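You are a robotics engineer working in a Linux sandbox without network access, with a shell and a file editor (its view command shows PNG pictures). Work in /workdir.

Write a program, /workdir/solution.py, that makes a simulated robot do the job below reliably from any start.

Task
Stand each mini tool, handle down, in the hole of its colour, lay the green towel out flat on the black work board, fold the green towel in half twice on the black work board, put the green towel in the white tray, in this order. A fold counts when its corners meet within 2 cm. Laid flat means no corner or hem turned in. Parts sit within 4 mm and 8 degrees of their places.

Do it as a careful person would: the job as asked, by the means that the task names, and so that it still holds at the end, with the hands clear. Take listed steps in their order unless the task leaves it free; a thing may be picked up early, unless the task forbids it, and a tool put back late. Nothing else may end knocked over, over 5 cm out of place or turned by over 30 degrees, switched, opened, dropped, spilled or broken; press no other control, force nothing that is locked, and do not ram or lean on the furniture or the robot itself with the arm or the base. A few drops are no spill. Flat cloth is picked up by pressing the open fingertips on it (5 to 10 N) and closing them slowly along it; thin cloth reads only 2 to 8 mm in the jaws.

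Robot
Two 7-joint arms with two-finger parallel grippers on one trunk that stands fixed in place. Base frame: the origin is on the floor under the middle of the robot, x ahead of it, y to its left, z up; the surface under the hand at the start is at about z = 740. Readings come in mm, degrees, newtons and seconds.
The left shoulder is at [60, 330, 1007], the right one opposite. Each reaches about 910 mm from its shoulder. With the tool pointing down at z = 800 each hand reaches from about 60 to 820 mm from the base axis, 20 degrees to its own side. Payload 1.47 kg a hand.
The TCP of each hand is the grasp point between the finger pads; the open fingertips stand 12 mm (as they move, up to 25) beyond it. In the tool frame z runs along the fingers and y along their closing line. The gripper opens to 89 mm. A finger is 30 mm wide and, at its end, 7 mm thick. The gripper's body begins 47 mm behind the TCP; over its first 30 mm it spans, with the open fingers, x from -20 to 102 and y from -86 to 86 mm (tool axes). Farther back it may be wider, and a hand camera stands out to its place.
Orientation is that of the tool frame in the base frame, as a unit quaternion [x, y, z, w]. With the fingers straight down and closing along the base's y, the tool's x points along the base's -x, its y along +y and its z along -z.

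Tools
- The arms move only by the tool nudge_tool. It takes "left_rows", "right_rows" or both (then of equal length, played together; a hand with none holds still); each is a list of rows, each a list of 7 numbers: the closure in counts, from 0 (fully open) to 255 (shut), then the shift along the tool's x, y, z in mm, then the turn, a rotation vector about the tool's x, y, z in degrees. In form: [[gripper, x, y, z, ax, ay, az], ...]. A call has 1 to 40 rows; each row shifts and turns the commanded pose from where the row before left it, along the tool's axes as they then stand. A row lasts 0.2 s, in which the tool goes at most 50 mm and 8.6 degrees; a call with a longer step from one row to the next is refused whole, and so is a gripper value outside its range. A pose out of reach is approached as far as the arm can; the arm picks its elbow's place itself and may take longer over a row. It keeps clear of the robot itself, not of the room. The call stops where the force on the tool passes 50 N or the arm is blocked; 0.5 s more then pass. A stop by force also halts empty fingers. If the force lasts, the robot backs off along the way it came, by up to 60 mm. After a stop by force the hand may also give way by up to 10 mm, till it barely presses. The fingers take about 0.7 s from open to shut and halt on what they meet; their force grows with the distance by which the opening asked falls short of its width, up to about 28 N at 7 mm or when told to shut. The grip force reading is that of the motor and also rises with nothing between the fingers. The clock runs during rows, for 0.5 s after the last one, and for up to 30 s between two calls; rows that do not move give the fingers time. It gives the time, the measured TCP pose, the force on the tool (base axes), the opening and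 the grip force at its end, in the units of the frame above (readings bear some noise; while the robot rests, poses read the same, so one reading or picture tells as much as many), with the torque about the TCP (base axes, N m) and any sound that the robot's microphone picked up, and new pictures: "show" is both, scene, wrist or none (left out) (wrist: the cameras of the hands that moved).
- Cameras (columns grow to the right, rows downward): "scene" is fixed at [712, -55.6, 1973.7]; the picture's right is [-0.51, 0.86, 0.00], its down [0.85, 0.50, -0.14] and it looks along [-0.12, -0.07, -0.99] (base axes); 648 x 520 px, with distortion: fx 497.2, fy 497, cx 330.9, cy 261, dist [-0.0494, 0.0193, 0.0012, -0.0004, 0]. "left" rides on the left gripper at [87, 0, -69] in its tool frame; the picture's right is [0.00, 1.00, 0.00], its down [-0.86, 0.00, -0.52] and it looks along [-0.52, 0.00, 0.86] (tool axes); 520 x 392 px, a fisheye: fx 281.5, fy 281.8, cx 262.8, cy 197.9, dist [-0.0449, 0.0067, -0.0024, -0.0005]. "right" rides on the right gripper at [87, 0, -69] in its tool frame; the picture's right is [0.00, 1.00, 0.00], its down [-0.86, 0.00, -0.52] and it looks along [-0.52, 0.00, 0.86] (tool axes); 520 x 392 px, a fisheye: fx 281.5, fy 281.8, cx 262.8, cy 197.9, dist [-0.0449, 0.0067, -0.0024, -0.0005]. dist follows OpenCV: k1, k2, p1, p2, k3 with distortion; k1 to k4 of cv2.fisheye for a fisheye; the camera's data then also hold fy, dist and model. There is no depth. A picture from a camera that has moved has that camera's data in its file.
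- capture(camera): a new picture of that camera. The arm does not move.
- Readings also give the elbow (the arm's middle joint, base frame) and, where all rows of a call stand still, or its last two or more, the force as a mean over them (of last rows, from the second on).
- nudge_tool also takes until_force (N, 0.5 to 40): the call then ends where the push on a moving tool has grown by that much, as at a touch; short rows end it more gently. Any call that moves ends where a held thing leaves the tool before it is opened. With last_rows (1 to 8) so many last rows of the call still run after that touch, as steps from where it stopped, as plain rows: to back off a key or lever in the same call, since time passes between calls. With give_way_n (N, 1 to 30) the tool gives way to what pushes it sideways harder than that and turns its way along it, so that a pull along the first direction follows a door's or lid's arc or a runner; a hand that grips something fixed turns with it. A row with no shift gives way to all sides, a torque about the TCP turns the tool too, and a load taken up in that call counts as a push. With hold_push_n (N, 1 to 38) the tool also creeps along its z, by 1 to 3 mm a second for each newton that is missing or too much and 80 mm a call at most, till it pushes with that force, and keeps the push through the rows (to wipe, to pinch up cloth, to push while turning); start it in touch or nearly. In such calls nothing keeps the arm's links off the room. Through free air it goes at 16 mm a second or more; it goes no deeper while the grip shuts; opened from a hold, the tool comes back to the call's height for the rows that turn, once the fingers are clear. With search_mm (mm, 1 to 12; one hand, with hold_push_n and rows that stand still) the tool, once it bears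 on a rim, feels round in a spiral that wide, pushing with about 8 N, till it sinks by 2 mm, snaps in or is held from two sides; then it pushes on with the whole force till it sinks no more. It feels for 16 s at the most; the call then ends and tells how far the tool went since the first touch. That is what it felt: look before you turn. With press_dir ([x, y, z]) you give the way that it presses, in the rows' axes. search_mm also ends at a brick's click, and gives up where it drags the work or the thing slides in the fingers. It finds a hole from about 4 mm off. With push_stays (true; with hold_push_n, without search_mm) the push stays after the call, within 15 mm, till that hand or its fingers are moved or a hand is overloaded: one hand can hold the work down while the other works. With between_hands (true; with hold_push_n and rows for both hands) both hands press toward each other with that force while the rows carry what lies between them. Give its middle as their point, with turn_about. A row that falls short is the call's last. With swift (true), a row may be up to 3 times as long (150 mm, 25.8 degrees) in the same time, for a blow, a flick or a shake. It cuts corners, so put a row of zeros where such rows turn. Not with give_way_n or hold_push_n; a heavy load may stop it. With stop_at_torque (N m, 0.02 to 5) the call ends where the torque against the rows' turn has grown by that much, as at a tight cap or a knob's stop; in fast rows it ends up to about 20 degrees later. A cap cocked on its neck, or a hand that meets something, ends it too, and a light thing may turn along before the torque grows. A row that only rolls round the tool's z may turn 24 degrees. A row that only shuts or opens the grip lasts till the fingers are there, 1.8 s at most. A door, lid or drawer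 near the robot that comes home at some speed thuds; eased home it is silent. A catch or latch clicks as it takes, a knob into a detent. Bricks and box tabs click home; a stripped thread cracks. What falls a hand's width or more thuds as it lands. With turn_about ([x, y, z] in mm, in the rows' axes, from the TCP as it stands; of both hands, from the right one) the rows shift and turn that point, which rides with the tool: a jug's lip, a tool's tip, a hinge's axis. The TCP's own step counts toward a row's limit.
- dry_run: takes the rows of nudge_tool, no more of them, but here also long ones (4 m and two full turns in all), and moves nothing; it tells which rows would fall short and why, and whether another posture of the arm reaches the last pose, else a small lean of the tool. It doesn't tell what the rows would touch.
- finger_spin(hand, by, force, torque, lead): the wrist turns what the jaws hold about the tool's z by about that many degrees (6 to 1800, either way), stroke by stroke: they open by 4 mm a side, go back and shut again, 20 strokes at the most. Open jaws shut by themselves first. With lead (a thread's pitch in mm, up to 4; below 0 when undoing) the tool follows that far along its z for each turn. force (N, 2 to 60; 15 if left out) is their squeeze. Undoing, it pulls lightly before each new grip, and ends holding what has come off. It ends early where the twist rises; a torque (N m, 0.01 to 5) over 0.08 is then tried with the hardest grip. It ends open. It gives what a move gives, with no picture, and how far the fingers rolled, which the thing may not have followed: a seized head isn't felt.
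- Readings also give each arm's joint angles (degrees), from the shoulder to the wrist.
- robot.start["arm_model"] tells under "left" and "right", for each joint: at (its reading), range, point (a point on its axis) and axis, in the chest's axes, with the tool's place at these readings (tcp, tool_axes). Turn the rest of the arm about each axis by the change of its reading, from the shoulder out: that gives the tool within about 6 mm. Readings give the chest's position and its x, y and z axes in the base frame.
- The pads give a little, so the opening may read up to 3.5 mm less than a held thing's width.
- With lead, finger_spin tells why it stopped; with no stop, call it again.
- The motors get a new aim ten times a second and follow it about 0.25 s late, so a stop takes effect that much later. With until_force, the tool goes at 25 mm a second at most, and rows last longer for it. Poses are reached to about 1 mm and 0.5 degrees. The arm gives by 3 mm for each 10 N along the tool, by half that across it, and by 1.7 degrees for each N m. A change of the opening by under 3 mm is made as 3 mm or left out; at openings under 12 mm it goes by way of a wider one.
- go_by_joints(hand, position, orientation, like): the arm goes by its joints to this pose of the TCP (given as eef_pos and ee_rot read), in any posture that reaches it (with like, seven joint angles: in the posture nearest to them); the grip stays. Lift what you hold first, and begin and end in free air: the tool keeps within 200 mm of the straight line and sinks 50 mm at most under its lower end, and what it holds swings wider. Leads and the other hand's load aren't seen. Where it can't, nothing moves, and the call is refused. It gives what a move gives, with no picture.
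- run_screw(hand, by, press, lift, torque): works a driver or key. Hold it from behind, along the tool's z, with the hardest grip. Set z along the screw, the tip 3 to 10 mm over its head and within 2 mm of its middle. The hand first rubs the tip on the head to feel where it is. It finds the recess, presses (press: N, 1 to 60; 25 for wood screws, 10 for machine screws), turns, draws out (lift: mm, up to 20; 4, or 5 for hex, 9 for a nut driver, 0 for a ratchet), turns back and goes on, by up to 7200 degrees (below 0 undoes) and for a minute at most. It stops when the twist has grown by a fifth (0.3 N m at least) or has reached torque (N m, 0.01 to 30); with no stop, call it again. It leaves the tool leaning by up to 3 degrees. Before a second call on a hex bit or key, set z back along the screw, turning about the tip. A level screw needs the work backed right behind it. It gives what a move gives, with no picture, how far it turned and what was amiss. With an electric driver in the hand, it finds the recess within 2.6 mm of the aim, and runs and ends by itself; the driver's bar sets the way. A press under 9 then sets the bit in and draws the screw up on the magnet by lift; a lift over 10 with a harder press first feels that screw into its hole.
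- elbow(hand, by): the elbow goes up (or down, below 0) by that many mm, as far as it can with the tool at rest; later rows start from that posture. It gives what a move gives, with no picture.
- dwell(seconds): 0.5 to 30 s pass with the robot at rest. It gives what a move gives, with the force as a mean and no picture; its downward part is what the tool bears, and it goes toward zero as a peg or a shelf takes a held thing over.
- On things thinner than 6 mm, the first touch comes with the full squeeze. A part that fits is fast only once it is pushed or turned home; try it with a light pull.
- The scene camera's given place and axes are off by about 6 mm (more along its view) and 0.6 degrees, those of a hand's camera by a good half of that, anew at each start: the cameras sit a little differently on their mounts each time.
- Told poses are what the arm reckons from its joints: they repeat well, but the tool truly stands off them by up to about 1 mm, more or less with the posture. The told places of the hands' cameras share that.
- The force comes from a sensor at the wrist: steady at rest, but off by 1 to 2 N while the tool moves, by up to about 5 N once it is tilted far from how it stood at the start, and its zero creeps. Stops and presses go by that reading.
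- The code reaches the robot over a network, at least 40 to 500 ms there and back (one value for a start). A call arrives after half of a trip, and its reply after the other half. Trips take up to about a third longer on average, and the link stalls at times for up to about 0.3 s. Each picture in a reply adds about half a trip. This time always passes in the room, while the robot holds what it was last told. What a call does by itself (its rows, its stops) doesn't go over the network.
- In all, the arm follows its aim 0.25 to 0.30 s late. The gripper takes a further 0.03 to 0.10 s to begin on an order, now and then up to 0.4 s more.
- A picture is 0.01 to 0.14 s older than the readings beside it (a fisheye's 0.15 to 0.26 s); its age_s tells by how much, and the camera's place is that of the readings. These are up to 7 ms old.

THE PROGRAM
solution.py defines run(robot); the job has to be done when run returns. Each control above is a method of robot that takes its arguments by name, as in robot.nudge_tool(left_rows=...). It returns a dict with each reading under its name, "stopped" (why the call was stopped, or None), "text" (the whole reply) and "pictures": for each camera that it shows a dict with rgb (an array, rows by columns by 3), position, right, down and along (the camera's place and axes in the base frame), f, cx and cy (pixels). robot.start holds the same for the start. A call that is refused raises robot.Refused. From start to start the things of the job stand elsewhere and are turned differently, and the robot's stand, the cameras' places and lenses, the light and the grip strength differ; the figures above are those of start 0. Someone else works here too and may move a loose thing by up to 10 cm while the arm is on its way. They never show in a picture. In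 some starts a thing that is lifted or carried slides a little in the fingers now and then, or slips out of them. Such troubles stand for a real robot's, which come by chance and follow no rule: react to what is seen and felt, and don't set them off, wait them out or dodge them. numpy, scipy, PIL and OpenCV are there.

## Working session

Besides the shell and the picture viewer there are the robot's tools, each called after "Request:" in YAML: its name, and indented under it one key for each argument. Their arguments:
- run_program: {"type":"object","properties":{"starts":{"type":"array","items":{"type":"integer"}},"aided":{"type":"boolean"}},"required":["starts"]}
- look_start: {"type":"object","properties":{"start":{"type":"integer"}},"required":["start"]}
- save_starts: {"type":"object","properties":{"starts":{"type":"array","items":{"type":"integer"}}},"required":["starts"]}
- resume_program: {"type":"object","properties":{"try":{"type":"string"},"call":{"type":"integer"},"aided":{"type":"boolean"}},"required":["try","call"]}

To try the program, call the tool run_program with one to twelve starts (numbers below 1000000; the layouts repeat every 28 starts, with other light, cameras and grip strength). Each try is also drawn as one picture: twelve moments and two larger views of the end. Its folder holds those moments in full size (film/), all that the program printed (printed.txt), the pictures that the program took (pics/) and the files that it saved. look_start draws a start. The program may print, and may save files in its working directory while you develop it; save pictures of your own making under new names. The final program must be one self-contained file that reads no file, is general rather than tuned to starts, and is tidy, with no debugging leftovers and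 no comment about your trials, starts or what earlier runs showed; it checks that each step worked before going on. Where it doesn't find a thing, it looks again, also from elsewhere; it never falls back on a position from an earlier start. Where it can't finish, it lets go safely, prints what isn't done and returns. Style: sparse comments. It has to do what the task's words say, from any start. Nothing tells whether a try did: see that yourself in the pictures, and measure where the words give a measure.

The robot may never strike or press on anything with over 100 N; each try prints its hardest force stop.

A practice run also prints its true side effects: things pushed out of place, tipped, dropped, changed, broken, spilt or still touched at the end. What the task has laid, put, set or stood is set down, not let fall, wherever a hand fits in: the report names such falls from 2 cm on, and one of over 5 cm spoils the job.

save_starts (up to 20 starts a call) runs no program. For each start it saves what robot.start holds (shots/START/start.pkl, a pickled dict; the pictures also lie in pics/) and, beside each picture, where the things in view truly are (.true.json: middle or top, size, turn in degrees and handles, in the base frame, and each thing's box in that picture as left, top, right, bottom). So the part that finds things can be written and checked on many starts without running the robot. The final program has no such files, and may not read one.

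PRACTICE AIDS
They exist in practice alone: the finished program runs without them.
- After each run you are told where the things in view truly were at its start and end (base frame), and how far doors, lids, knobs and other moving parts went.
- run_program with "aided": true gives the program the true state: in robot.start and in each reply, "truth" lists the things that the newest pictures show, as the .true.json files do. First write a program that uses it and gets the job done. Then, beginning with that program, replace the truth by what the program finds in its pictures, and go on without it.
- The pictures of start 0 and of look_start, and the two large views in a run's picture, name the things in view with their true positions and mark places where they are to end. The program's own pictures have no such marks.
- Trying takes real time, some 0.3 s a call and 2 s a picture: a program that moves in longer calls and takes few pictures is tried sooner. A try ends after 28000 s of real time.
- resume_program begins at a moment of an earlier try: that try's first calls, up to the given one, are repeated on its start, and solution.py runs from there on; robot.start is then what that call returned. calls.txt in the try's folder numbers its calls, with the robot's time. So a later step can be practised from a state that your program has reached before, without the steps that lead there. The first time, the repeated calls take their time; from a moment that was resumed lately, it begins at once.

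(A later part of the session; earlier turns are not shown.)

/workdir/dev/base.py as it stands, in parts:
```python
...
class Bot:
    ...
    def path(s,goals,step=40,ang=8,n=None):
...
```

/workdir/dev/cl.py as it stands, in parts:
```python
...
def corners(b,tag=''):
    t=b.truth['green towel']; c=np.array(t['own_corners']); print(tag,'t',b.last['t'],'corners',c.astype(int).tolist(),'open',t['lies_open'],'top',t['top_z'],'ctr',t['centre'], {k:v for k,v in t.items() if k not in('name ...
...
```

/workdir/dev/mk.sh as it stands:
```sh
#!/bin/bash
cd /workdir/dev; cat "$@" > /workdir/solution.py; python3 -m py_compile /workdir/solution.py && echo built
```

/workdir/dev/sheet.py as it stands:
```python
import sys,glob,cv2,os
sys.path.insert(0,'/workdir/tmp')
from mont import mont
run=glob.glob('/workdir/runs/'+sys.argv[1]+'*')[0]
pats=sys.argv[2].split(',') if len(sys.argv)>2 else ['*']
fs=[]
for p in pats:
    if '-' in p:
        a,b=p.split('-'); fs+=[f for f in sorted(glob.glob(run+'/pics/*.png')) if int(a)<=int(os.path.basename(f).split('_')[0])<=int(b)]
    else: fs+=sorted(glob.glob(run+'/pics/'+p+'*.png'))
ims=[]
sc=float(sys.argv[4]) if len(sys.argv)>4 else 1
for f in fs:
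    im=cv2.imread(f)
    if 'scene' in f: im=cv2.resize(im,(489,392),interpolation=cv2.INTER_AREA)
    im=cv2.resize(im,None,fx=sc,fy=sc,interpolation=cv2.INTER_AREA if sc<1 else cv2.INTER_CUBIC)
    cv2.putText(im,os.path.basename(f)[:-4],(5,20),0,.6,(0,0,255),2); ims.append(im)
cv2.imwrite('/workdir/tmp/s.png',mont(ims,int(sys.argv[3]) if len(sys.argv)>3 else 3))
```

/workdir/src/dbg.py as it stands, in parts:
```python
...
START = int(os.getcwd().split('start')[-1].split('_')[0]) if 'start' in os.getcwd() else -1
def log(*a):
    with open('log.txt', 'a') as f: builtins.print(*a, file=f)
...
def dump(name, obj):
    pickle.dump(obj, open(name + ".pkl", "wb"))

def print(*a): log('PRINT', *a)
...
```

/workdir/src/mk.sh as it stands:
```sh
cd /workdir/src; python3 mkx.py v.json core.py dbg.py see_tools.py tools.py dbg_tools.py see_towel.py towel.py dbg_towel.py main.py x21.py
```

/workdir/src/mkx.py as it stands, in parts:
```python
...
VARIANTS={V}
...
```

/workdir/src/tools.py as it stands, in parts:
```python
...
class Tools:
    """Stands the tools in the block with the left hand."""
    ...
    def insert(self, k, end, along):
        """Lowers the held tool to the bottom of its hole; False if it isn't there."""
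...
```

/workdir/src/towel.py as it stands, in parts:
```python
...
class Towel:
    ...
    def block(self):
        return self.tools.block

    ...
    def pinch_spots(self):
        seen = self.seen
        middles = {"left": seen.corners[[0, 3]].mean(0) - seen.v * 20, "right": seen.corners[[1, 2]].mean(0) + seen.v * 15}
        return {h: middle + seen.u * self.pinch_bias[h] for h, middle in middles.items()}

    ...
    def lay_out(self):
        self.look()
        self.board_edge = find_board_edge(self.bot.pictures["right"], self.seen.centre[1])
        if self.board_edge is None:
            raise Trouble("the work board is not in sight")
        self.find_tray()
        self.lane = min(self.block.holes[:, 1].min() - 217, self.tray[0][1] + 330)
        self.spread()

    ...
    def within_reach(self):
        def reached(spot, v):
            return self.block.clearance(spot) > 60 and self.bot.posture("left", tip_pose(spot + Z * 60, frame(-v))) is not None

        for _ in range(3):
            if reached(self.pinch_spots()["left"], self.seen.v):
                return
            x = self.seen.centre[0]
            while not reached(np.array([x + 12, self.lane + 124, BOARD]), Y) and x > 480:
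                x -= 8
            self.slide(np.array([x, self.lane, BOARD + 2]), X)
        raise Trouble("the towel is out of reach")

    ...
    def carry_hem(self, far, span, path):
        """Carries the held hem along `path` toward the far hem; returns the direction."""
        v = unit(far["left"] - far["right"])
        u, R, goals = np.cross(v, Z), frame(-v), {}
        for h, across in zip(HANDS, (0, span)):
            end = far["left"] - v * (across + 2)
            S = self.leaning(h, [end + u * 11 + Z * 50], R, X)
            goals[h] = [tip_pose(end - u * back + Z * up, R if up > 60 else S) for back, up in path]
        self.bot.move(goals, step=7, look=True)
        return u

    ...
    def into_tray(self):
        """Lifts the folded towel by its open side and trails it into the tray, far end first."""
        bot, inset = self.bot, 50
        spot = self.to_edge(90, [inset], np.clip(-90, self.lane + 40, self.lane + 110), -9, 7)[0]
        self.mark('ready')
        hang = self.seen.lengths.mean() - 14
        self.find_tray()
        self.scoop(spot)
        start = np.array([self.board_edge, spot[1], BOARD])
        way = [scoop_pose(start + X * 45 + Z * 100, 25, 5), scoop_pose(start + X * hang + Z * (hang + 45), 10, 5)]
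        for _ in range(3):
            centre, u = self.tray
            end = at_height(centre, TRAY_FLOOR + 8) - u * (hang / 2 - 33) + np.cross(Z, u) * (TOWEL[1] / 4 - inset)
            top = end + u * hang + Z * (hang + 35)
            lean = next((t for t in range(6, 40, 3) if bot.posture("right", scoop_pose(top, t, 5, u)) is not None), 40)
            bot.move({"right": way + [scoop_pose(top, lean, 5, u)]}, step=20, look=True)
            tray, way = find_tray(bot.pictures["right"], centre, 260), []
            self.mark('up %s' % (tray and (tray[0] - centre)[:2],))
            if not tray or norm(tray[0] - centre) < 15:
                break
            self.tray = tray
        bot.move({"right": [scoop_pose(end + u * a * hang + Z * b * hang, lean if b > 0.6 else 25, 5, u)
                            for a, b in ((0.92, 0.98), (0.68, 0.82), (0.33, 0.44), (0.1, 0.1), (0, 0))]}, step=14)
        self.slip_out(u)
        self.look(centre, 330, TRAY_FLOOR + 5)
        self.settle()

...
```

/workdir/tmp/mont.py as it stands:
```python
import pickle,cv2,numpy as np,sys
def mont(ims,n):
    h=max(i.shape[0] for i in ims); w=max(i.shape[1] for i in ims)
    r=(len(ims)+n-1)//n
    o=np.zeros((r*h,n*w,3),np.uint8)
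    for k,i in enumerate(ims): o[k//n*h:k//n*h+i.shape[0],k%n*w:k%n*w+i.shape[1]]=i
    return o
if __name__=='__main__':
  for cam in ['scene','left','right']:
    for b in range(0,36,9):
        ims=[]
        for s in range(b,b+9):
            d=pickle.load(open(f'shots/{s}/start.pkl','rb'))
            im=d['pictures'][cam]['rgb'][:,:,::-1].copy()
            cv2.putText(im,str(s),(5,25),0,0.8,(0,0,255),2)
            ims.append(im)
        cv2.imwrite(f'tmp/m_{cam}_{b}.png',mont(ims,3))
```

```bash
cd /workdir; cat > dev/chk.py <<'E'
import glob,re,sys
rows=[]
for f in sorted(glob.glob('/workdir/runs/*/log.txt')):
    n=int(f.split('/')[-2][:3])
    if n<int(sys.argv[1]): continue
    chk=[];off=None
    for l in open(f):
        l=l.strip()
        if l.startswith('OFF'): chk=[]; off=re.findall(r"'(-?[\d.]+)'",l)
        if l.startswith('CHK'): chk+= [int(x) for x in l.split()[1:3]]
        if l.startswith('GAP1') and len(chk)==4:
            v=[int(float(x)) for x in re.findall(r'-?\d+\.?\d*',l[11:])]
            rows.append((chk,v,off[:2],f.split('/')[-2].replace('_start',':')))
for r in sorted(rows,key=lambda r:r[0][0]): print(*[' '.join(map(str,x)) if not isinstance(x,str) else x for x in r],sep=' | ')
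E
python3 dev/chk.py 30
```

```text
-9 2 3 2 | 8 -4 4 -3 210 214 300 308 | 4.4 4.8 | 048:281
-9 1 -1 2 | 8 -4 6 -4 190 213 301 311 | 0.1 -1.3 | 048:298
-8 1 3 1 | 13 -1 -8 -1 211 207 300 292 | 0.3 0.3 | 045:254
-8 -1 -1 1 | 11 -3 4 -3 210 214 301 310 | -1.5 0.8 | 045:266
-8 0 1 0 | 8 -6 5 -6 210 214 301 304 | 2.4 0.0 | 049:311
-7 -3 -3 -3 | 8 -5 5 -5 208 212 301 308 | -0.4 -0.1 | 048:284
-7 0 0 1 | 9 -4 5 -4 213 214 300 307 | 0.0 -0.8 | 049:305
-6 0 0 1 | 6 -4 5 -3 208 212 299 301 | 0.9 -0.4 | 048:282
-6 -2 2 -1 | 9 -4 4 -4 211 208 299 306 | -1.0 2.7 | 049:302
-6 -2 1 0 | 6 -5 3 -6 210 210 300 307 | 1.3 0.9 | 049:308
-5 1 1 0 | 10 -2 3 -2 213 212 300 307 | 1.0 -1.0 | 049:304
-5 -6 2 -4 | 0 -12 6 -12 191 205 309 311 | -0.4 -0.8 | 049:307
-5 -1 3 1 | 9 -4 4 -3 211 213 302 305 | -1.5 -1.3 | 049:313
-4 -3 -2 -2 | 7 -6 10 -4 209 213 301 308 | 1.5 0.7 | 045:258
-4 0 4 0 | 6 -6 6 -6 191 212 300 311 | 1.7 0.2 | 048:293
-4 -1 2 -1 | 11 -3 5 -3 212 213 301 309 | -1.1 0.1 | 049:312
-3 -2 2 -1 | 7 -7 9 -6 212 212 300 310 | 2.8 2.6 | 045:255
-3 -2 5 -2 | 8 -5 6 -5 211 209 298 307 | 3.0 0.4 | 048:292
-3 -1 3 1 | 10 -2 5 -2 212 211 301 307 | -0.1 -1.1 | 048:300
-3 -11 0 -8 | 12 -9 5 -8 211 203 306 296 | -0.0 -2.2 | 049:306
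-3 -1 6 1 | 5 -5 4 -6 206 211 300 304 | -0.4 1.0 | 049:310
-2 -1 2 -1 | 10 -3 5 -3 212 212 301 308 | 1.4 -1.3 | 045:260
-2 -3 4 -1 | 2 -11 11 -10 192 201 299 302 | 2.6 0.8 | 045:268
-2 -2 2 0 | 10 -3 3 -3 212 210 300 308 | 0.1 -0.7 | 048:297
-2 -3 2 0 | 9 -4 6 -3 209 216 301 310 | 0.9 1.5 | 048:299
-1 -1 5 0 | 10 -3 3 -3 211 211 301 306 | 0.2 0.5 | 045:252
-1 -5 3 -3 | 9 -4 4 -4 212 211 302 307 | -0.5 0.0 | 045:256
-1 -1 6 0 | 7 -4 4 -4 209 213 300 308 | 1.9 1.1 | 049:309
0 -6 -2 -7 | 5 -7 7 -6 208 213 299 307 | 2.6 -0.3 | 045:264
0 -5 2 -3 | 7 -5 5 -5 210 212 298 305 | -0.6 1.4 | 048:301
1 -4 1 -3 | 0 -10 7 -11 190 204 309 312 | 0.3 1.1 | 048:286
5 -3 18 -2 | 3 0 -6 -51 207 189 296 297 | -0.4 2.5 | 045:261
5 -6 2 -5 | 9 -3 2 -2 210 211 300 307 | 2.1 0.5 | 048:290
5 -8 -2 -8 | 1 -9 6 -9 192 207 307 312 | 1.7 -1.6 | 049:303
```

```bash
cd /workdir; grep -l "'pl'" runs/*/log.txt | cut -d/ -f2 | cut -c1-3 | uniq -c | tr '\n' ' '; for f in $(grep -l "'pl'" runs/*/log.txt); do echo "$(echo $f | cut -d/ -f2 | sed s/_start/:/) $(head -1 $f | grep -o "'p[lro]': [0-9]*\|'b1': [-0-9]*" | tr -d "' \n") $(grep GAP1 $f | head -1 | cut -c12-70 | tr -d '.')"; done | sort -k2,2 | head -70; python3 dev/sheet.py 049_start307 '*' 1 0.1; ls runs/049_start307/pics | grep png | tr '\n' ' ' | cut -c600-1300
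```

```text
      6 038       5 045 045:255 pl:15 [7, -7] [9, -6]  [212 212] [300 310]
045:260 pl:15 [10, -3] [5, -3]  [212 212] [301 308]
045:266 pl:15 [11, -3] [4, -3]  [210 214] [301 310]
038:171 pl:15pr:25 [7, -17] [28, -16]  [211 218] [299 306]
038:177 pl:15pr:25 [8, -4] [3, -4]  [210 212] [301 307]
038:178 pl:15pr:25 [6, -7] [9, -6]  [210 212] [301 310]
038:183 pl:15pr:25 [9, -3] [5, -3]  [211 212] [301 309]
038:191 pl:15pr:25 [8, -5] [7, -5]  [212 209] [300 306]
038:194 pl:15pr:25 [15, -10] [7, -10]  [211 183] [307 301]
045:256 po:60pl:15 [9, -4] [4, -4]  [212 211] [302 307]
045:261 po:60pl:15 [3, 0] [-6, -51]  [207 189] [296 297]
0_left.png 112_left.png 114_left.png 118_left.png 120_left.png 122_left.png 123_left.png 128_left.png 129_left.png 132_left.png 133_left.png 138_left.png 142_left.png 143_right.png 144_right.png 148_left.png 148_right.png 154_right.png 158_left.png 158_right.png 163_left.png 163_right.png 171_right.png 178_right.png 185_right.png 188_left.png 188_right.png 197_left.png 197_right.png 198_left.png 198_right.png 204_right.png 213_right.png 214_right.png 223_left.png 231_right.png 239_right.png 240_right.png 241_left.png 
```

```bash
cd /workdir; cat > dev/last.py <<'E'
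import sys,glob,cv2,os
sys.path.insert(0,'/workdir/tmp')
from mont import mont
ims=[]
for r in sys.argv[2:]:
    d=glob.glob('/workdir/runs/%s_start%s'%tuple(r.split(':')))[0]
    fs=sorted(glob.glob(d+'/pics/*right.png'),key=lambda f:int(os.path.basename(f).split('_')[0]))
    for k in sys.argv[1].split(','):
        f=fs[-int(k)]; im=cv2.imread(f)[20:260,120:420]; im=cv2.resize(im,None,fx=1.3,fy=1.3,interpolation=cv2.INTER_CUBIC)
        cv2.putText(im,r+' '+os.path.basename(f)[:3],(5,20),0,.6,(0,0,255),2); ims.append(im)
cv2.imwrite('/workdir/tmp/s.png',mont(ims,4))
E
python3 dev/last.py 2,5 050:329 050:330 049:302 049:312 049:307 050:326
```

```text
(no output)
```

View /workdir/tmp/s.png

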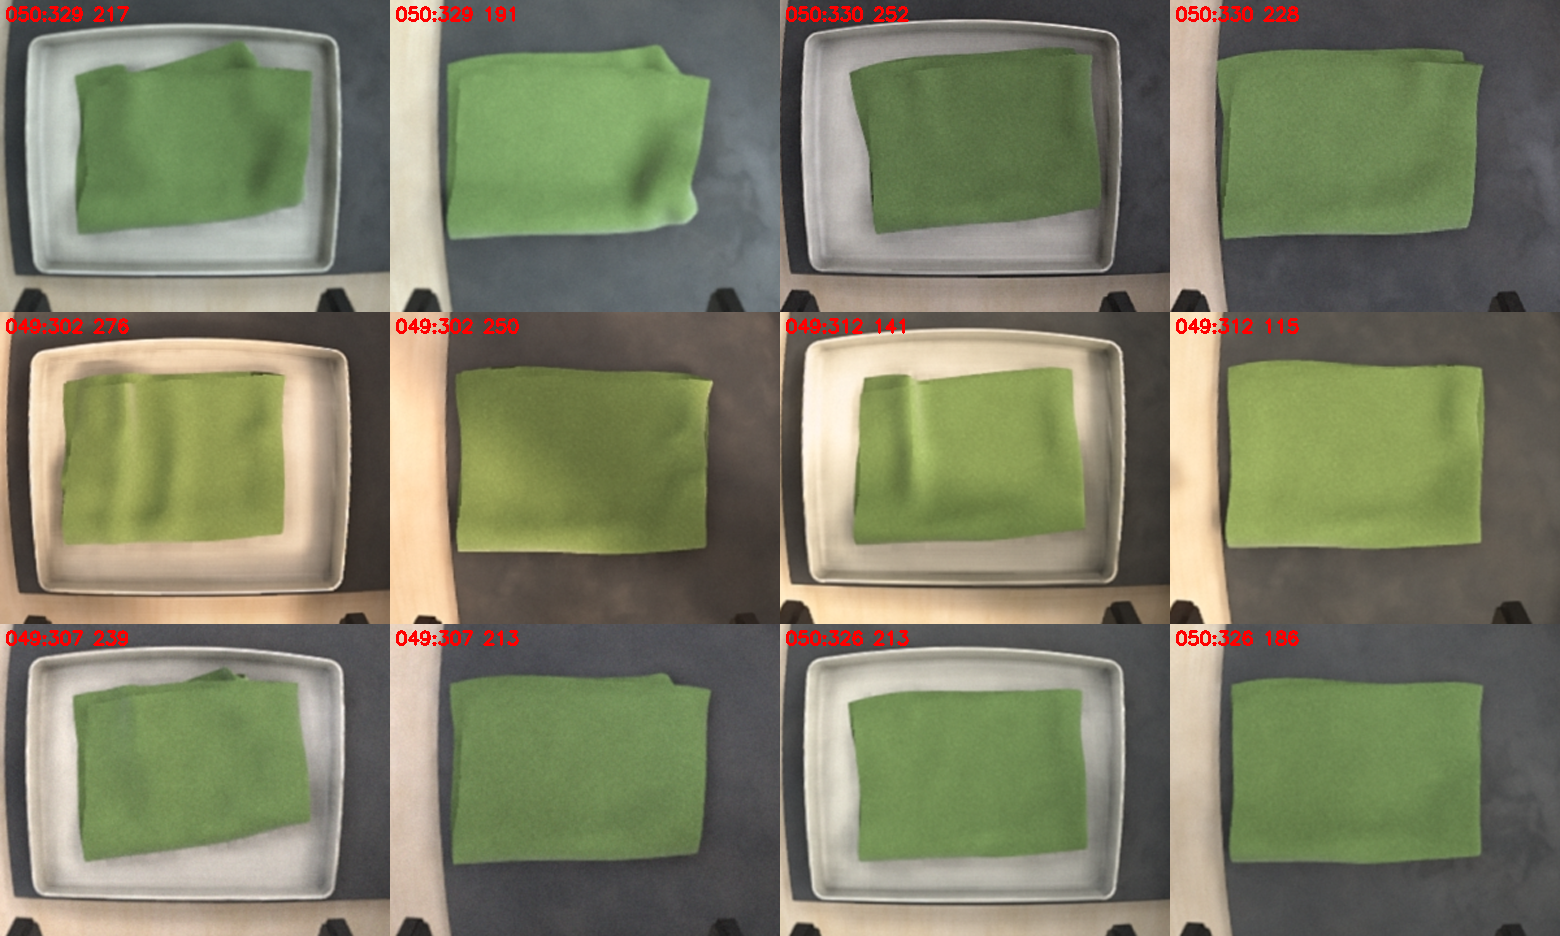

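```bash
cd /workdir/src; python3 - <<'E'
s=open('towel.py').read()
s=s.replace("- seen.v * 20, \"right\": seen.corners[[1, 2]].mean(0) + seen.v * 15}","- seen.v * V['pl'], \"right\": seen.corners[[1, 2]].mean(0) + seen.v * V['pr']}")
s=s.replace("self.block.holes[:, 1].min() - 217","self.block.holes[:, 1].min() - 237 + V['pl']")
s=s.replace("self.lane + 124","self.lane + 144 - V['pl']")
s=s.replace("""end = far["left"] - v * (across + 2)""","""end = far["left"] - v * (across + 2) + u * V['dx']""")
s=s.replace("for a, b in ((0.92, 0.98), (0.68, 0.82), (0.33, 0.44), (0.1, 0.1), (0, 0))","for a, b in V['lay']")
open('towel.py','w').write(s)
E
cat > x21.py <<'E'

V = dict(pl=13, pr=13, dx=4, lay=((0.92, 0.98), (0.68, 0.82), (0.31, 0.44), (0.02, 0.12), (-0.08, 0)), tools=1)
_run0, _trun = run, Tools.run
def run(robot):
    V.update(VARIANTS[START]); log(VARIANTS[START])
    if not V['tools']: Tools.run = lambda s: None
    _run0(robot)
E
python3 -c "
import json
v={}
for i,s in enumerate(range(332,344)): v[s]=dict(tools=0) if i%2 else dict(tools=0,pl=10,pr=10)
json.dump(v,open('v.json','w'))"; sh mk.sh
cd ..; grep -h "inplace" runs/049_start303/log.txt; ls runs/050_start331/pics | grep png | head -48 | tr '\n' ' '
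```

```text
built [332, 333, 334, 335, 336, 337, 338, 339, 340, 341, 342, 343]
   inplace True ['0.012 2.00', '0.052 1.79']
   inplace True ['0.005 1.59', '0.001 0.90']
   inplace True ['0.003 1.81', '0.019 1.32']
   inplace True ['0.004 1.79', '0.010 1.05']
   inplace False ['0.015 2.07', '0.013 1.65']
   inplace True ['0.008 1.82', '0.013 1.19']
   inplace True ['0.008 1.46', '0.005 0.93']
   inplace False ['0.009 2.11', '0.021 1.36']
000_left.png 000_right.png 000_scene.png 003_left.png 004_left.png 005_left.png 007_left.png 010_left.png 013_right.png 014_right.png 019_right.png 020_right.png 022_right.png 023_left.png 026_left.png 030_left.png 033_left.png 035_left.png 041_left.png 042_left.png 045_left.png 047_left.png 053_left.png 054_left.png 057_left.png 059_left.png 065_left.png 066_left.png 069_left.png 073_left.png 075_left.png 077_left.png 082_left.png 083_left.png 086_left.png 089_left.png 092_left.png 093_left.png 098_left.png 100_left.png 102_left.png 106_left.png 108_left.png 109_left.png 114_left.png 115_left.png 118_left.png 121_left.png 
```

Request:
run_program:
  starts: [332,333,334,335,336,337,338,339,340,341,342,343]
  aided: true

```text
start 332: the program ran to its end; ended at 393 s after 142 calls; force stops 0; side effects: none; picture: runs/053_start332/film.png
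truly, at the start (base frame, mm): mini trowel middle [485.0, 280.0, 756.0], turned 179.0 degrees; mini dibber middle [529.0, 284.0, 756.0], turned 179.0 degrees; mini rake middle [573.0, 282.0, 758.0], turned 179.0 degrees; mini brush middle [617.0, 286.0, 756.0], turned 178.0 degrees; mini spade middle [661.0, 284.0, 756.0], turned 179.0 degrees; mini lifter middle [705.0, 283.0, 756.0], turned 179.0 degrees; mini tamper middle [749.0, 288.0, 756.0], turned 179.0 degrees; mini pick middle [793.0, 282.0, 756.0], turned 180.0 degrees; green towel middle [613.0, -109.0, 749.0], its own corners [[360.0, -33.0, 741.0], [455.0, -308.0, 766.0], [856.0, -182.0, 750.0], [759.0, 101.0, 750.0]], 100% lying open; black work board top [725.0, -85.0, 749.0], turned -90.0 degrees; tray top [625.0, -410.0, 753.0], turned -90.0 degrees
truly, at the end (base frame, mm): mini trowel middle [485.0, 280.0, 756.0], turned 179.0 degrees; mini dibber middle [529.0, 284.0, 756.0], turned 179.0 degrees; mini rake middle [573.0, 282.0, 758.0], turned 179.0 degrees; mini brush middle [617.0, 286.0, 756.0], turned 178.0 degrees; mini spade middle [661.0, 284.0, 756.0], turned 179.0 degrees; mini lifter middle [705.0, 283.0, 756.0], turned 179.0 degrees; mini tamper middle [749.0, 288.0, 756.0], turned 179.0 degrees; mini pick middle [793.0, 282.0, 756.0], turned 180.0 degrees; green towel middle [613.0, -405.0, 757.0], its own corners [[502.0, -340.0, 754.0], [509.0, -339.0, 758.0], [512.0, -349.0, 760.0], [511.0, -341.0, 754.0]], 27% lying open; black work board top [725.0, -85.0, 749.0], turned -90.0 degrees; tray top [625.0, -410.0, 753.0], turned -90.0 degrees; white tray middle [625.0, -410.0, 764.0], turned -90.0 degrees; tube end middle [377.0, -669.0, 755.0], turned 37.0 degrees; tube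 end middle [333.0, -669.0, 755.0], turned 48.0 degrees; tube end middle [289.0, -669.0, 755.0], turned 37.0 degrees; tool block middle [640.0, 144.0, 769.0], turned 0.0 degrees
truly, parts that move: light switch rocker turns from -7 (shut) to 7 (open) degrees: 7 at the start, 7 to 7 on the way, 7 at the end

start 333: the program ran to its end; ended at 278 s after 101 calls; force stops 0; side effects: none; picture: runs/053_start333/film.png
truly, at the start (base frame, mm): mini trowel middle [485.0, 280.0, 756.0], turned 179.0 degrees; mini dibber middle [529.0, 284.0, 756.0], turned 179.0 degrees; mini rake middle [573.0, 282.0, 758.0], turned 179.0 degrees; mini brush middle [617.0, 286.0, 756.0], turned 178.0 degrees; mini spade middle [661.0, 284.0, 756.0], turned 179.0 degrees; mini lifter middle [705.0, 283.0, 756.0], turned 179.0 degrees; mini tamper middle [749.0, 288.0, 756.0], turned 179.0 degrees; mini pick middle [793.0, 282.0, 756.0], turned 180.0 degrees; green towel middle [614.0, -86.0, 749.0], its own corners [[399.0, 70.0, 741.0], [399.0, -230.0, 742.0], [821.0, -235.0, 750.0], [821.0, 65.0, 750.0]], 100% lying open; black work board top [725.0, -85.0, 749.0], turned -90.0 degrees; tray top [625.0, -410.0, 753.0], turned -90.0 degrees; black work board middle [725.0, -85.0, 744.0], turned -90.0 degrees; tool block middle [640.0, 143.0, 769.0], turned 0.0 degrees; white tray middle [625.0, -410.0, 764.0], turned -90.0 degrees
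truly, at the end (base frame, mm): mini trowel middle [485.0, 280.0, 756.0], turned 179.0 degrees; mini dibber middle [529.0, 284.0, 756.0], turned 179.0 degrees; mini rake middle [573.0, 282.0, 758.0], turned 179.0 degrees; mini brush middle [617.0, 286.0, 756.0], turned 178.0 degrees; mini spade middle [661.0, 284.0, 756.0], turned 179.0 degrees; mini lifter middle [705.0, 283.0, 756.0], turned 179.0 degrees; mini tamper middle [749.0, 288.0, 756.0], turned 179.0 degrees; mini pick middle [793.0, 282.0, 756.0], turned 180.0 degrees; green towel middle [612.0, -407.0, 757.0], its own corners [[504.0, -341.0, 755.0], [507.0, -342.0, 757.0], [512.0, -354.0, 759.0], [513.0, -344.0, 754.0]], 27% lying open; black work board top [725.0, -85.0, 749.0], turned -90.0 degrees; tray top [625.0, -410.0, 753.0], turned -90.0 degrees; white tray middle [625.0, -410.0, 764.0], turned -90.0 degrees; tube end middle [377.0, -669.0, 755.0], turned 37.0 degrees; tube end middle [333.0, -669.0, 755.0], turned 48.0 degrees; tube end middle [289.0, -669.0, 755.0], turned 37.0 degrees; tool block middle [640.0, 143.0, 769.0], turned 0.0 degrees
truly, parts that move: light switch rocker turns from -7 (shut) to 7 (open) degrees: 7 at the start, 7 to 7 on the way, 7 at the end

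start 334: the program ran to its end; ended at 299 s after 117 calls; force stops 0; side effects: none; picture: runs/053_start334/film.png
truly, at the start (base frame, mm): mini trowel middle [485.0, 130.0, 756.0], turned 179.0 degrees; mini dibber middle [529.0, 134.0, 756.0], turned 179.0 degrees; mini rake middle [573.0, 132.0, 758.0], turned 179.0 degrees; mini brush middle [617.0, 136.0, 756.0], turned 178.0 degrees; mini spade middle [661.0, 134.0, 756.0], turned 179.0 degrees; mini lifter middle [705.0, 133.0, 756.0], turned 179.0 degrees; mini tamper middle [749.0, 138.0, 756.0], turned 179.0 degrees; mini pick middle [793.0, 132.0, 756.0], turned 180.0 degrees; green towel middle [659.0, -216.0, 750.0], its own corners [[454.0, -46.0, 750.0], [434.0, -346.0, 752.0], [855.0, -378.0, 750.0], [875.0, -79.0, 750.0]], 100% lying open; black work board top [725.0, -235.0, 749.0], turned -90.0 degrees; tray top [625.0, -560.0, 753.0], turned -90.0 degrees; tool block middle [640.0, -7.0, 769.0], turned 0.0 degrees; black work board middle [725.0, -235.0, 744.0], turned -90.0 degrees; white tray middle [625.0, -560.0, 764.0], turned -90.0 degrees
truly, at the end (base frame, mm): mini trowel middle [485.0, 130.0, 756.0], turned 179.0 degrees; mini dibber middle [529.0, 134.0, 756.0], turned 179.0 degrees; mini rake middle [573.0, 132.0, 758.0], turned 179.0 degrees; mini brush middle [617.0, 136.0, 756.0], turned 178.0 degrees; mini spade middle [661.0, 134.0, 756.0], turned 179.0 degrees; mini lifter middle [705.0, 133.0, 756.0], turned 179.0 degrees; mini tamper middle [749.0, 138.0, 756.0], turned 179.0 degrees; mini pick middle [793.0, 132.0, 756.0], turned 180.0 degrees; green towel middle [610.0, -552.0, 760.0], its own corners [[501.0, -493.0, 755.0], [507.0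, -489.0, 758.0], [510.0, -502.0, 760.0], [512.0, -496.0, 754.0]], 24% lying open; black work board top [725.0, -235.0, 749.0], turned -90.0 degrees; tray top [625.0, -560.0, 753.0], turned -90.0 degrees; white tray middle [625.0, -560.0, 764.0], turned -90.0 degrees
truly, parts that move: light switch rocker turns from -7 (shut) to 7 (open) degrees: 7 at the start, 7 to 7 on the way, 7 at the end

start 335: the program ran to its end; ended at 358 s after 131 calls; force stops 0; side effects: none; picture: runs/053_start335/film.png
truly, at the start (base frame, mm): mini trowel middle [485.0, 280.0, 756.0], turned 179.0 degrees; mini dibber middle [529.0, 284.0, 756.0], turned 179.0 degrees; mini rake middle [573.0, 282.0, 758.0], turned 179.0 degrees; mini brush middle [617.0, 286.0, 756.0], turned 178.0 degrees; mini spade middle [661.0, 284.0, 756.0], turned 179.0 degrees; mini lifter middle [705.0, 283.0, 756.0], turned 179.0 degrees; mini tamper middle [749.0, 288.0, 756.0], turned 179.0 degrees; mini pick middle [793.0, 282.0, 756.0], turned 180.0 degrees; green towel middle [642.0, -65.0, 749.0], its own corners [[397.0, 32.0, 741.0], [468.0, -258.0, 752.0], [878.0, -158.0, 750.0], [804.0, 131.0, 750.0]], 100% lying open; black work board top [725.0, -85.0, 749.0], turned -90.0 degrees; tray top [625.0, -410.0, 753.0], turned -90.0 degrees
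truly, at the end (base frame, mm): mini trowel middle [485.0, 280.0, 756.0], turned 179.0 degrees; mini dibber middle [529.0, 284.0, 756.0], turned 179.0 degrees; mini rake middle [573.0, 282.0, 758.0], turned 179.0 degrees; mini brush middle [617.0, 286.0, 756.0], turned 178.0 degrees; mini spade middle [661.0, 284.0, 756.0], turned 179.0 degrees; mini lifter middle [705.0, 283.0, 756.0], turned 179.0 degrees; mini tamper middle [749.0, 288.0, 756.0], turned 179.0 degrees; mini pick middle [793.0, 282.0, 756.0], turned 180.0 degrees; green towel middle [616.0, -409.0, 757.0], its own corners [[503.0, -345.0, 754.0], [511.0, -342.0, 758.0], [513.0, -359.0, 759.0], [518.0, -344.0, 754.0]], 27% lying open; black work board top [725.0, -85.0, 749.0], turned -90.0 degrees; tray top [625.0, -410.0, 753.0], turned -90.0 degrees; white tray middle [625.0, -410.0, 764.0], turned -90.0 degrees; tube end middle [377.0, -669.0, 755.0], turned 37.0 degrees; tube end middle [333.0, -669.0, 755.0], turned 48.0 degrees; tube end middle [289.0, -669.0, 755.0], turned 37.0 degrees; tool block middle [639.0, 146.0, 769.0], turned 1.0 degrees

start 336: the program ran to its end; ended at 371 s after 138 calls; force stops 0; side effects: none; picture: runs/053_start336/film.png
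truly, at the start (base frame, mm): mini trowel middle [485.0, 230.0, 756.0], turned 179.0 degrees; mini dibber middle [529.0, 234.0, 756.0], turned 179.0 degrees; mini rake middle [573.0, 232.0, 758.0], turned 179.0 degrees; mini brush middle [617.0, 236.0, 756.0], turned 178.0 degrees; mini spade middle [661.0, 234.0, 756.0], turned 179.0 degrees; mini lifter middle [705.0, 233.0, 756.0], turned 179.0 degrees; mini tamper middle [749.0, 238.0, 756.0], turned 179.0 degrees; mini pick middle [793.0, 232.0, 756.0], turned 180.0 degrees; green towel middle [662.0, -113.0, 750.0], its own corners [[427.0, 11.0, 748.0], [468.0, -287.0, 752.0], [887.0, -232.0, 750.0], [846.0, 65.0, 750.0]], 100% lying open; black work board top [725.0, -135.0, 749.0], turned -90.0 degrees; tray top [625.0, -460.0, 753.0], turned -90.0 degrees; black work board middle [725.0, -135.0, 744.0], turned -90.0 degrees; tool block middle [640.0, 93.0, 769.0], turned 0.0 degrees
truly, at the end (base frame, mm): mini trowel middle [485.0, 230.0, 756.0], turned 179.0 degrees; mini dibber middle [529.0, 234.0, 756.0], turned 179.0 degrees; mini rake middle [573.0, 232.0, 758.0], turned 179.0 degrees; mini brush middle [617.0, 236.0, 756.0], turned 178.0 degrees; mini spade middle [661.0, 234.0, 756.0], turned 179.0 degrees; mini lifter middle [705.0, 233.0, 756.0], turned 179.0 degrees; mini tamper middle [749.0, 238.0, 756.0], turned 179.0 degrees; mini pick middle [793.0, 232.0, 756.0], turned 180.0 degrees; green towel middle [615.0, -458.0, 757.0], its own corners [[504.0, -391.0, 754.0], [511.0, -392.0, 757.0], [512.0, -404.0, 759.0], [516.0, -394.0, 754.0]], 28% lying open; black work board top [725.0, -135.0, 749.0], turned -90.0 degrees; tray top [625.0, -460.0, 753.0], turned -90.0 degrees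; white tray middle [625.0, -460.0, 764.0], turned -90.0 degrees; tube end middle [377.0, -719.0, 755.0], turned 37.0 degrees; tube end middle [333.0, -719.0, 755.0], turned 48.0 degrees; tube end middle [289.0, -719.0, 755.0], turned 37.0 degrees
truly, parts that move: light switch rocker turns from -7 (shut) to 7 (open) degrees: 7 at the start, 7 to 7 on the way, 7 at the end

start 337: the program ran to its end; ended at 327 s after 113 calls; force stops 0; side effects: none; picture: runs/053_start337/film.png
truly, at the start (base frame, mm): mini trowel middle [485.0, 230.0, 756.0], turned 179.0 degrees; mini dibber middle [529.0, 234.0, 756.0], turned 179.0 degrees; mini rake middle [573.0, 232.0, 758.0], turned 179.0 degrees; mini brush middle [617.0, 236.0, 756.0], turned 178.0 degrees; mini spade middle [661.0, 234.0, 756.0], turned 179.0 degrees; mini lifter middle [705.0, 233.0, 756.0], turned 179.0 degrees; mini tamper middle [749.0, 238.0, 756.0], turned 179.0 degrees; mini pick middle [793.0, 232.0, 756.0], turned 180.0 degrees; green towel middle [725.0, -178.0, 750.0], its own corners [[512.0, -18.0, 750.0], [506.0, -318.0, 752.0], [929.0, -331.0, 750.0], [934.0, -31.0, 750.0]], 100% lying open; black work board top [725.0, -135.0, 749.0], turned -90.0 degrees; tray top [625.0, -460.0, 753.0], turned -90.0 degrees; black work board middle [725.0, -135.0, 744.0], turned -90.0 degrees; tool block middle [640.0, 93.0, 769.0], turned 0.0 degrees
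truly, at the end (base frame, mm): mini trowel middle [485.0, 230.0, 756.0], turned 179.0 degrees; mini dibber middle [529.0, 234.0, 756.0], turned 179.0 degrees; mini rake middle [573.0, 232.0, 758.0], turned 179.0 degrees; mini brush middle [617.0, 236.0, 756.0], turned 178.0 degrees; mini spade middle [661.0, 234.0, 756.0], turned 179.0 degrees; mini lifter middle [705.0, 233.0, 756.0], turned 179.0 degrees; mini tamper middle [749.0, 238.0, 756.0], turned 179.0 degrees; mini pick middle [793.0, 232.0, 756.0], turned 180.0 degrees; green towel middle [615.0, -454.0, 757.0], its own corners [[503.0, -389.0, 754.0], [511.0, -390.0, 758.0], [517.0, -399.0, 759.0], [513.0, -393.0, 754.0]], 27% lying open; black work board top [725.0, -135.0, 749.0], turned -90.0 degrees; tray top [625.0, -460.0, 753.0], turned -90.0 degrees; white tray middle [625.0, -460.0, 764.0], turned -90.0 degrees; tube end middle [377.0, -719.0, 755.0], turned 37.0 degrees; tube end middle [333.0, -719.0, 755.0], turned 48.0 degrees; tube end middle [289.0, -719.0, 755.0], turned 37.0 degrees
truly, parts that move: light switch rocker turns from -7 (shut) to 7 (open) degrees: 7 at the start, 7 to 7 on the way, 7 at the end

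start 338: the program ran to its end; ended at 268 s after 94 calls; force stops 0; side effects: none; picture: runs/053_start338/film.png
truly, at the start (base frame, mm): mini trowel middle [485.0, 230.0, 756.0], turned 179.0 degrees; mini dibber middle [529.0, 234.0, 756.0], turned 179.0 degrees; mini rake middle [573.0, 232.0, 758.0], turned 179.0 degrees; mini brush middle [617.0, 236.0, 756.0], turned 178.0 degrees; mini spade middle [661.0, 234.0, 756.0], turned 179.0 degrees; mini lifter middle [705.0, 233.0, 756.0], turned 179.0 degrees; mini tamper middle [749.0, 238.0, 756.0], turned 179.0 degrees; mini pick middle [793.0, 232.0, 756.0], turned 180.0 degrees; green towel middle [699.0, -161.0, 750.0], its own corners [[466.0, -32.0, 750.0], [502.0, -329.0, 752.0], [922.0, -284.0, 750.0], [886.0, 14.0, 750.0]], 100% lying open; black work board top [725.0, -135.0, 749.0], turned -90.0 degrees; tray top [625.0, -460.0, 753.0], turned -90.0 degrees; tool block middle [640.0, 93.0, 769.0], turned 0.0 degrees; black work board middle [725.0, -135.0, 744.0], turned -90.0 degrees; white tray middle [625.0, -460.0, 764.0], turned -90.0 degrees
truly, at the end (base frame, mm): mini trowel middle [485.0, 230.0, 756.0], turned 179.0 degrees; mini dibber middle [529.0, 234.0, 756.0], turned 179.0 degrees; mini rake middle [573.0, 232.0, 758.0], turned 179.0 degrees; mini brush middle [617.0, 236.0, 756.0], turned 178.0 degrees; mini spade middle [661.0, 234.0, 756.0], turned 179.0 degrees; mini lifter middle [705.0, 233.0, 756.0], turned 179.0 degrees; mini tamper middle [749.0, 238.0, 756.0], turned 179.0 degrees; mini pick middle [793.0, 232.0, 756.0], turned 180.0 degrees; green towel middle [613.0, -459.0, 757.0], its own corners [[506.0, -393.0, 755.0], [512.0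, -391.0, 759.0], [514.0, -403.0, 760.0], [511.0, -395.0, 754.0]], 28% lying open; black work board top [725.0, -135.0, 749.0], turned -90.0 degrees; tray top [625.0, -460.0, 753.0], turned -90.0 degrees; white tray middle [625.0, -460.0, 764.0], turned -90.0 degrees; tube end middle [377.0, -719.0, 755.0], turned 37.0 degrees; tube end middle [333.0, -719.0, 755.0], turned 48.0 degrees; tube end middle [289.0, -719.0, 755.0], turned 37.0 degrees
truly, parts that move: light switch rocker turns from -7 (shut) to 7 (open) degrees: 7 at the start, 7 to 7 on the way, 7 at the end

start 339: the program ran to its end; ended at 359 s after 130 calls; force stops 0; side effects: none; picture: runs/053_start339/film.png
truly, at the start (base frame, mm): mini trowel middle [485.0, 180.0, 756.0], turned 179.0 degrees; mini dibber middle [529.0, 184.0, 756.0], turned 179.0 degrees; mini rake middle [573.0, 182.0, 758.0], turned 179.0 degrees; mini brush middle [617.0, 186.0, 756.0], turned 178.0 degrees; mini spade middle [661.0, 184.0, 756.0], turned 179.0 degrees; mini lifter middle [705.0, 183.0, 756.0], turned 179.0 degrees; mini tamper middle [749.0, 188.0, 756.0], turned 179.0 degrees; mini pick middle [793.0, 182.0, 756.0], turned 180.0 degrees; green towel middle [652.0, -182.0, 750.0], its own corners [[407.0, -82.0, 741.0], [476.0, -373.0, 752.0], [888.0, -279.0, 750.0], [818.0, 13.0, 750.0]], 100% lying open; black work board top [725.0, -185.0, 749.0], turned -90.0 degrees; tray top [625.0, -510.0, 753.0], turned -90.0 degrees
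truly, at the end (base frame, mm): mini trowel middle [485.0, 180.0, 756.0], turned 179.0 degrees; mini dibber middle [529.0, 184.0, 756.0], turned 179.0 degrees; mini rake middle [573.0, 182.0, 758.0], turned 179.0 degrees; mini brush middle [617.0, 186.0, 756.0], turned 178.0 degrees; mini spade middle [661.0, 184.0, 756.0], turned 179.0 degrees; mini lifter middle [705.0, 183.0, 756.0], turned 179.0 degrees; mini tamper middle [749.0, 188.0, 756.0], turned 179.0 degrees; mini pick middle [793.0, 182.0, 756.0], turned 180.0 degrees; green towel middle [617.0, -507.0, 757.0], its own corners [[507.0, -442.0, 754.0], [510.0, -442.0, 757.0], [515.0, -454.0, 759.0], [517.0, -444.0, 754.0]], 28% lying open; black work board top [725.0, -185.0, 749.0], turned -90.0 degrees; tray top [625.0, -510.0, 753.0], turned -90.0 degrees; white tray middle [625.0, -510.0, 764.0], turned -90.0 degrees
truly, parts that move: light switch rocker turns from -7 (shut) to 7 (open) degrees: 7 at the start, 7 to 7 on the way, 7 at the end

start 340: the program ran to its end; ended at 264 s after 96 calls; force stops 0; side effects: none; picture: runs/053_start340/film.png
truly, at the start (base frame, mm): mini trowel middle [485.0, 230.0, 756.0], turned 179.0 degrees; mini dibber middle [529.0, 234.0, 756.0], turned 179.0 degrees; mini rake middle [573.0, 232.0, 758.0], turned 179.0 degrees; mini brush middle [617.0, 236.0, 756.0], turned 178.0 degrees; mini spade middle [661.0, 234.0, 756.0], turned 179.0 degrees; mini lifter middle [705.0, 233.0, 756.0], turned 179.0 degrees; mini tamper middle [749.0, 238.0, 756.0], turned 179.0 degrees; mini pick middle [793.0, 232.0, 756.0], turned 180.0 degrees; green towel middle [628.0, -124.0, 749.0], its own corners [[402.0, 14.0, 741.0],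 [425.0, -285.0, 743.0], [846.0, -256.0, 750.0], [822.0, 44.0, 750.0]], 100% lying open; black work board top [725.0, -135.0, 749.0], turned -90.0 degrees; tray top [625.0, -460.0, 753.0], turned -90.0 degrees
truly, at the end (base frame, mm): mini trowel middle [485.0, 230.0, 756.0], turned 179.0 degrees; mini dibber middle [529.0, 234.0, 756.0], turned 179.0 degrees; mini rake middle [573.0, 232.0, 758.0], turned 179.0 degrees; mini brush middle [617.0, 236.0, 756.0], turned 178.0 degrees; mini spade middle [661.0, 234.0, 756.0], turned 179.0 degrees; mini lifter middle [705.0, 233.0, 756.0], turned 179.0 degrees; mini tamper middle [749.0, 238.0, 756.0], turned 179.0 degrees; mini pick middle [793.0, 232.0, 756.0], turned 180.0 degrees; green towel middle [615.0, -455.0, 757.0], its own corners [[509.0, -389.0, 755.0], [514.0, -389.0, 757.0], [512.0, -399.0, 760.0], [514.0, -390.0, 754.0]], 27% lying open; black work board top [725.0, -135.0, 749.0], turned -90.0 degrees; tray top [625.0, -460.0, 753.0], turned -90.0 degrees; white tray middle [625.0, -460.0, 764.0], turned -90.0 degrees; tube end middle [377.0, -719.0, 755.0], turned 37.0 degrees; tube end middle [333.0, -719.0, 755.0], turned 48.0 degrees; tube end middle [289.0, -719.0, 755.0], turned 37.0 degrees

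start 341: the program ran to its end; ended at 273 s after 103 calls; force stops 0; side effects: none; picture: runs/053_start341/film.png
truly, at the start (base frame, mm): mini trowel middle [485.0, 330.0, 756.0], turned 179.0 degrees; mini dibber middle [529.0, 334.0, 756.0], turned 179.0 degrees; mini rake middle [573.0, 332.0, 758.0], turned 179.0 degrees; mini brush middle [617.0, 336.0, 756.0], turned 178.0 degrees; mini spade middle [661.0, 334.0, 756.0], turned 179.0 degrees; mini lifter middle [705.0, 333.0, 756.0], turned 179.0 degrees; mini tamper middle [749.0, 338.0, 756.0], turned 179.0 degrees; mini pick middle [793.0, 332.0, 756.0], turned 180.0 degrees; green towel middle [641.0, -12.0, 750.0], its own corners [[419.0, 132.0, 741.0], [433.0, -167.0, 751.0], [855.0, -149.0, 750.0], [839.0, 150.0, 750.0]], 100% lying open; black work board top [725.0, -35.0, 749.0], turned -90.0 degrees; tray top [625.0, -360.0, 753.0], turned -90.0 degrees; tool block middle [640.0, 193.0, 769.0], turned 0.0 degrees
truly, at the end (base frame, mm): mini trowel middle [485.0, 330.0, 756.0], turned 179.0 degrees; mini dibber middle [529.0, 334.0, 756.0], turned 179.0 degrees; mini rake middle [573.0, 332.0, 758.0], turned 179.0 degrees; mini brush middle [617.0, 336.0, 756.0], turned 178.0 degrees; mini spade middle [661.0, 334.0, 756.0], turned 179.0 degrees; mini lifter middle [705.0, 333.0, 756.0], turned 179.0 degrees; mini tamper middle [749.0, 338.0, 756.0], turned 179.0 degrees; mini pick middle [793.0, 332.0, 756.0], turned 180.0 degrees; green towel middle [614.0, -359.0, 756.0], its own corners [[505.0, -294.0, 754.0], [509.0, -292.0, 758.0], [514.0, -305.0, 759.0], [515.0, -295.0, 754.0]], 27% lying open; black work board top [725.0, -35.0, 749.0], turned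 -90.0 degrees; tray top [625.0, -360.0, 753.0], turned -90.0 degrees; white tray middle [625.0, -360.0, 764.0], turned -90.0 degrees; tube end middle [377.0, -619.0, 755.0], turned 37.0 degrees; tube end middle [333.0, -619.0, 755.0], turned 48.0 degrees; tube end middle [289.0, -619.0, 755.0], turned 37.0 degrees; tube end middle [245.0, -619.0, 755.0], turned 48.0 degrees

start 342: the program ran to its end; ended at 301 s after 118 calls; force stops 0; side effects: none; picture: runs/053_start342/film.png
truly, at the start (base frame, mm): mini trowel middle [485.0, 230.0, 756.0], turned 179.0 degrees; mini dibber middle [529.0, 234.0, 756.0], turned 179.0 degrees; mini rake middle [573.0, 232.0, 758.0], turned 179.0 degrees; mini brush middle [617.0, 236.0, 756.0], turned 178.0 degrees; mini spade middle [661.0, 234.0, 756.0], turned 179.0 degrees; mini lifter middle [705.0, 233.0, 756.0], turned 179.0 degrees; mini tamper middle [749.0, 238.0, 756.0], turned 179.0 degrees; mini pick middle [793.0, 232.0, 756.0], turned 180.0 degrees; green towel middle [669.0, -176.0, 750.0], its own corners [[460.0, -11.0, 750.0], [447.0, -311.0, 752.0], [869.0, -333.0, 750.0], [882.0, -33.0, 750.0]], 100% lying open; black work board top [725.0, -135.0, 749.0], turned -90.0 degrees; tray top [625.0, -460.0, 753.0], turned -90.0 degrees; tool block middle [640.0, 93.0, 769.0], turned 0.0 degrees; black work board middle [725.0, -135.0, 744.0], turned -90.0 degrees; white tray middle [625.0, -460.0, 764.0], turned -90.0 degrees
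truly, at the end (base frame, mm): mini trowel middle [485.0, 230.0, 756.0], turned 179.0 degrees; mini dibber middle [529.0, 234.0, 756.0], turned 179.0 degrees; mini rake middle [573.0, 232.0, 758.0], turned 179.0 degrees; mini brush middle [617.0, 236.0, 756.0], turned 178.0 degrees; mini spade middle [661.0, 234.0, 756.0], turned 179.0 degrees; mini lifter middle [705.0, 233.0, 756.0], turned 179.0 degrees; mini tamper middle [749.0, 238.0, 756.0], turned 179.0 degrees; mini pick middle [793.0, 232.0, 756.0], turned 180.0 degrees; green towel middle [621.0, -458.0, 757.0], its own corners [[513.0, -391.0, 755.0], [515.0, -391.0, 757.0], [518.0, -404.0, 759.0], [524.0, -394.0, 754.0]], 27% lying open; black work board top [725.0, -135.0, 749.0], turned -90.0 degrees; tray top [625.0, -460.0, 753.0], turned -90.0 degrees; white tray middle [625.0, -460.0, 764.0], turned -90.0 degrees; tube end middle [377.0, -719.0, 755.0], turned 37.0 degrees; tube end middle [333.0, -719.0, 755.0], turned 48.0 degrees; tube end middle [289.0, -719.0, 755.0], turned 37.0 degrees
truly, parts that move: light switch rocker turns from -7 (shut) to 7 (open) degrees: 7 at the start, 7 to 7 on the way, 7 at the end

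start 343: the program ran to its end; ended at 356 s after 135 calls; force stops 0; side effects: none; picture: runs/053_start343/film.png
truly, at the start (base frame, mm): mini trowel middle [485.0, 230.0, 756.0], turned 179.0 degrees; mini dibber middle [529.0, 234.0, 756.0], turned 179.0 degrees; mini rake middle [573.0, 232.0, 758.0], turned 179.0 degrees; mini brush middle [617.0, 236.0, 756.0], turned 178.0 degrees; mini spade middle [661.0, 234.0, 756.0], turned 179.0 degrees; mini lifter middle [705.0, 233.0, 756.0], turned 179.0 degrees; mini tamper middle [749.0, 238.0, 756.0], turned 179.0 degrees; mini pick middle [793.0, 232.0, 756.0], turned 180.0 degrees; green towel middle [634.0, -102.0, 749.0], its own corners [[386.0, -10.0, 741.0], [464.0, -299.0, 752.0], [873.0, -189.0, 750.0], [792.0, 96.0, 750.0]], 100% lying open; black work board top [725.0, -135.0, 749.0], turned -90.0 degrees; tray top [625.0, -460.0, 753.0], turned -90.0 degrees; black work board middle [725.0, -135.0, 744.0], turned -90.0 degrees; white tray middle [625.0, -460.0, 764.0], turned -90.0 degrees; tool block middle [644.0, 109.0, 770.0], turned 8.0 degrees
truly, at the end (base frame, mm): mini trowel middle [485.0, 230.0, 756.0], turned 179.0 degrees; mini dibber middle [529.0, 234.0, 756.0], turned 179.0 degrees; mini rake middle [573.0, 232.0, 758.0], turned 179.0 degrees; mini brush middle [617.0, 236.0, 756.0], turned 178.0 degrees; mini spade middle [661.0, 234.0, 756.0], turned 179.0 degrees; mini lifter middle [705.0, 233.0, 756.0], turned 179.0 degrees; mini tamper middle [749.0, 238.0, 756.0], turned 179.0 degrees; mini pick middle [793.0, 232.0, 756.0], turned 180.0 degrees; green towel middle [613.0, -457.0, 757.0], its own corners [[504.0, -390.0, 755.0], [510.0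, -392.0, 757.0], [512.0, -401.0, 759.0], [513.0, -393.0, 754.0]], 28% lying open; black work board top [725.0, -135.0, 749.0], turned -90.0 degrees; tray top [625.0, -460.0, 753.0], turned -90.0 degrees; white tray middle [625.0, -460.0, 764.0], turned -90.0 degrees; tube end middle [377.0, -719.0, 755.0], turned 37.0 degrees; tube end middle [333.0, -719.0, 755.0], turned 48.0 degrees; tool block middle [644.0, 110.0, 769.0], turned 8.0 degrees; tube end middle [289.0, -719.0, 755.0], turned 37.0 degrees
```

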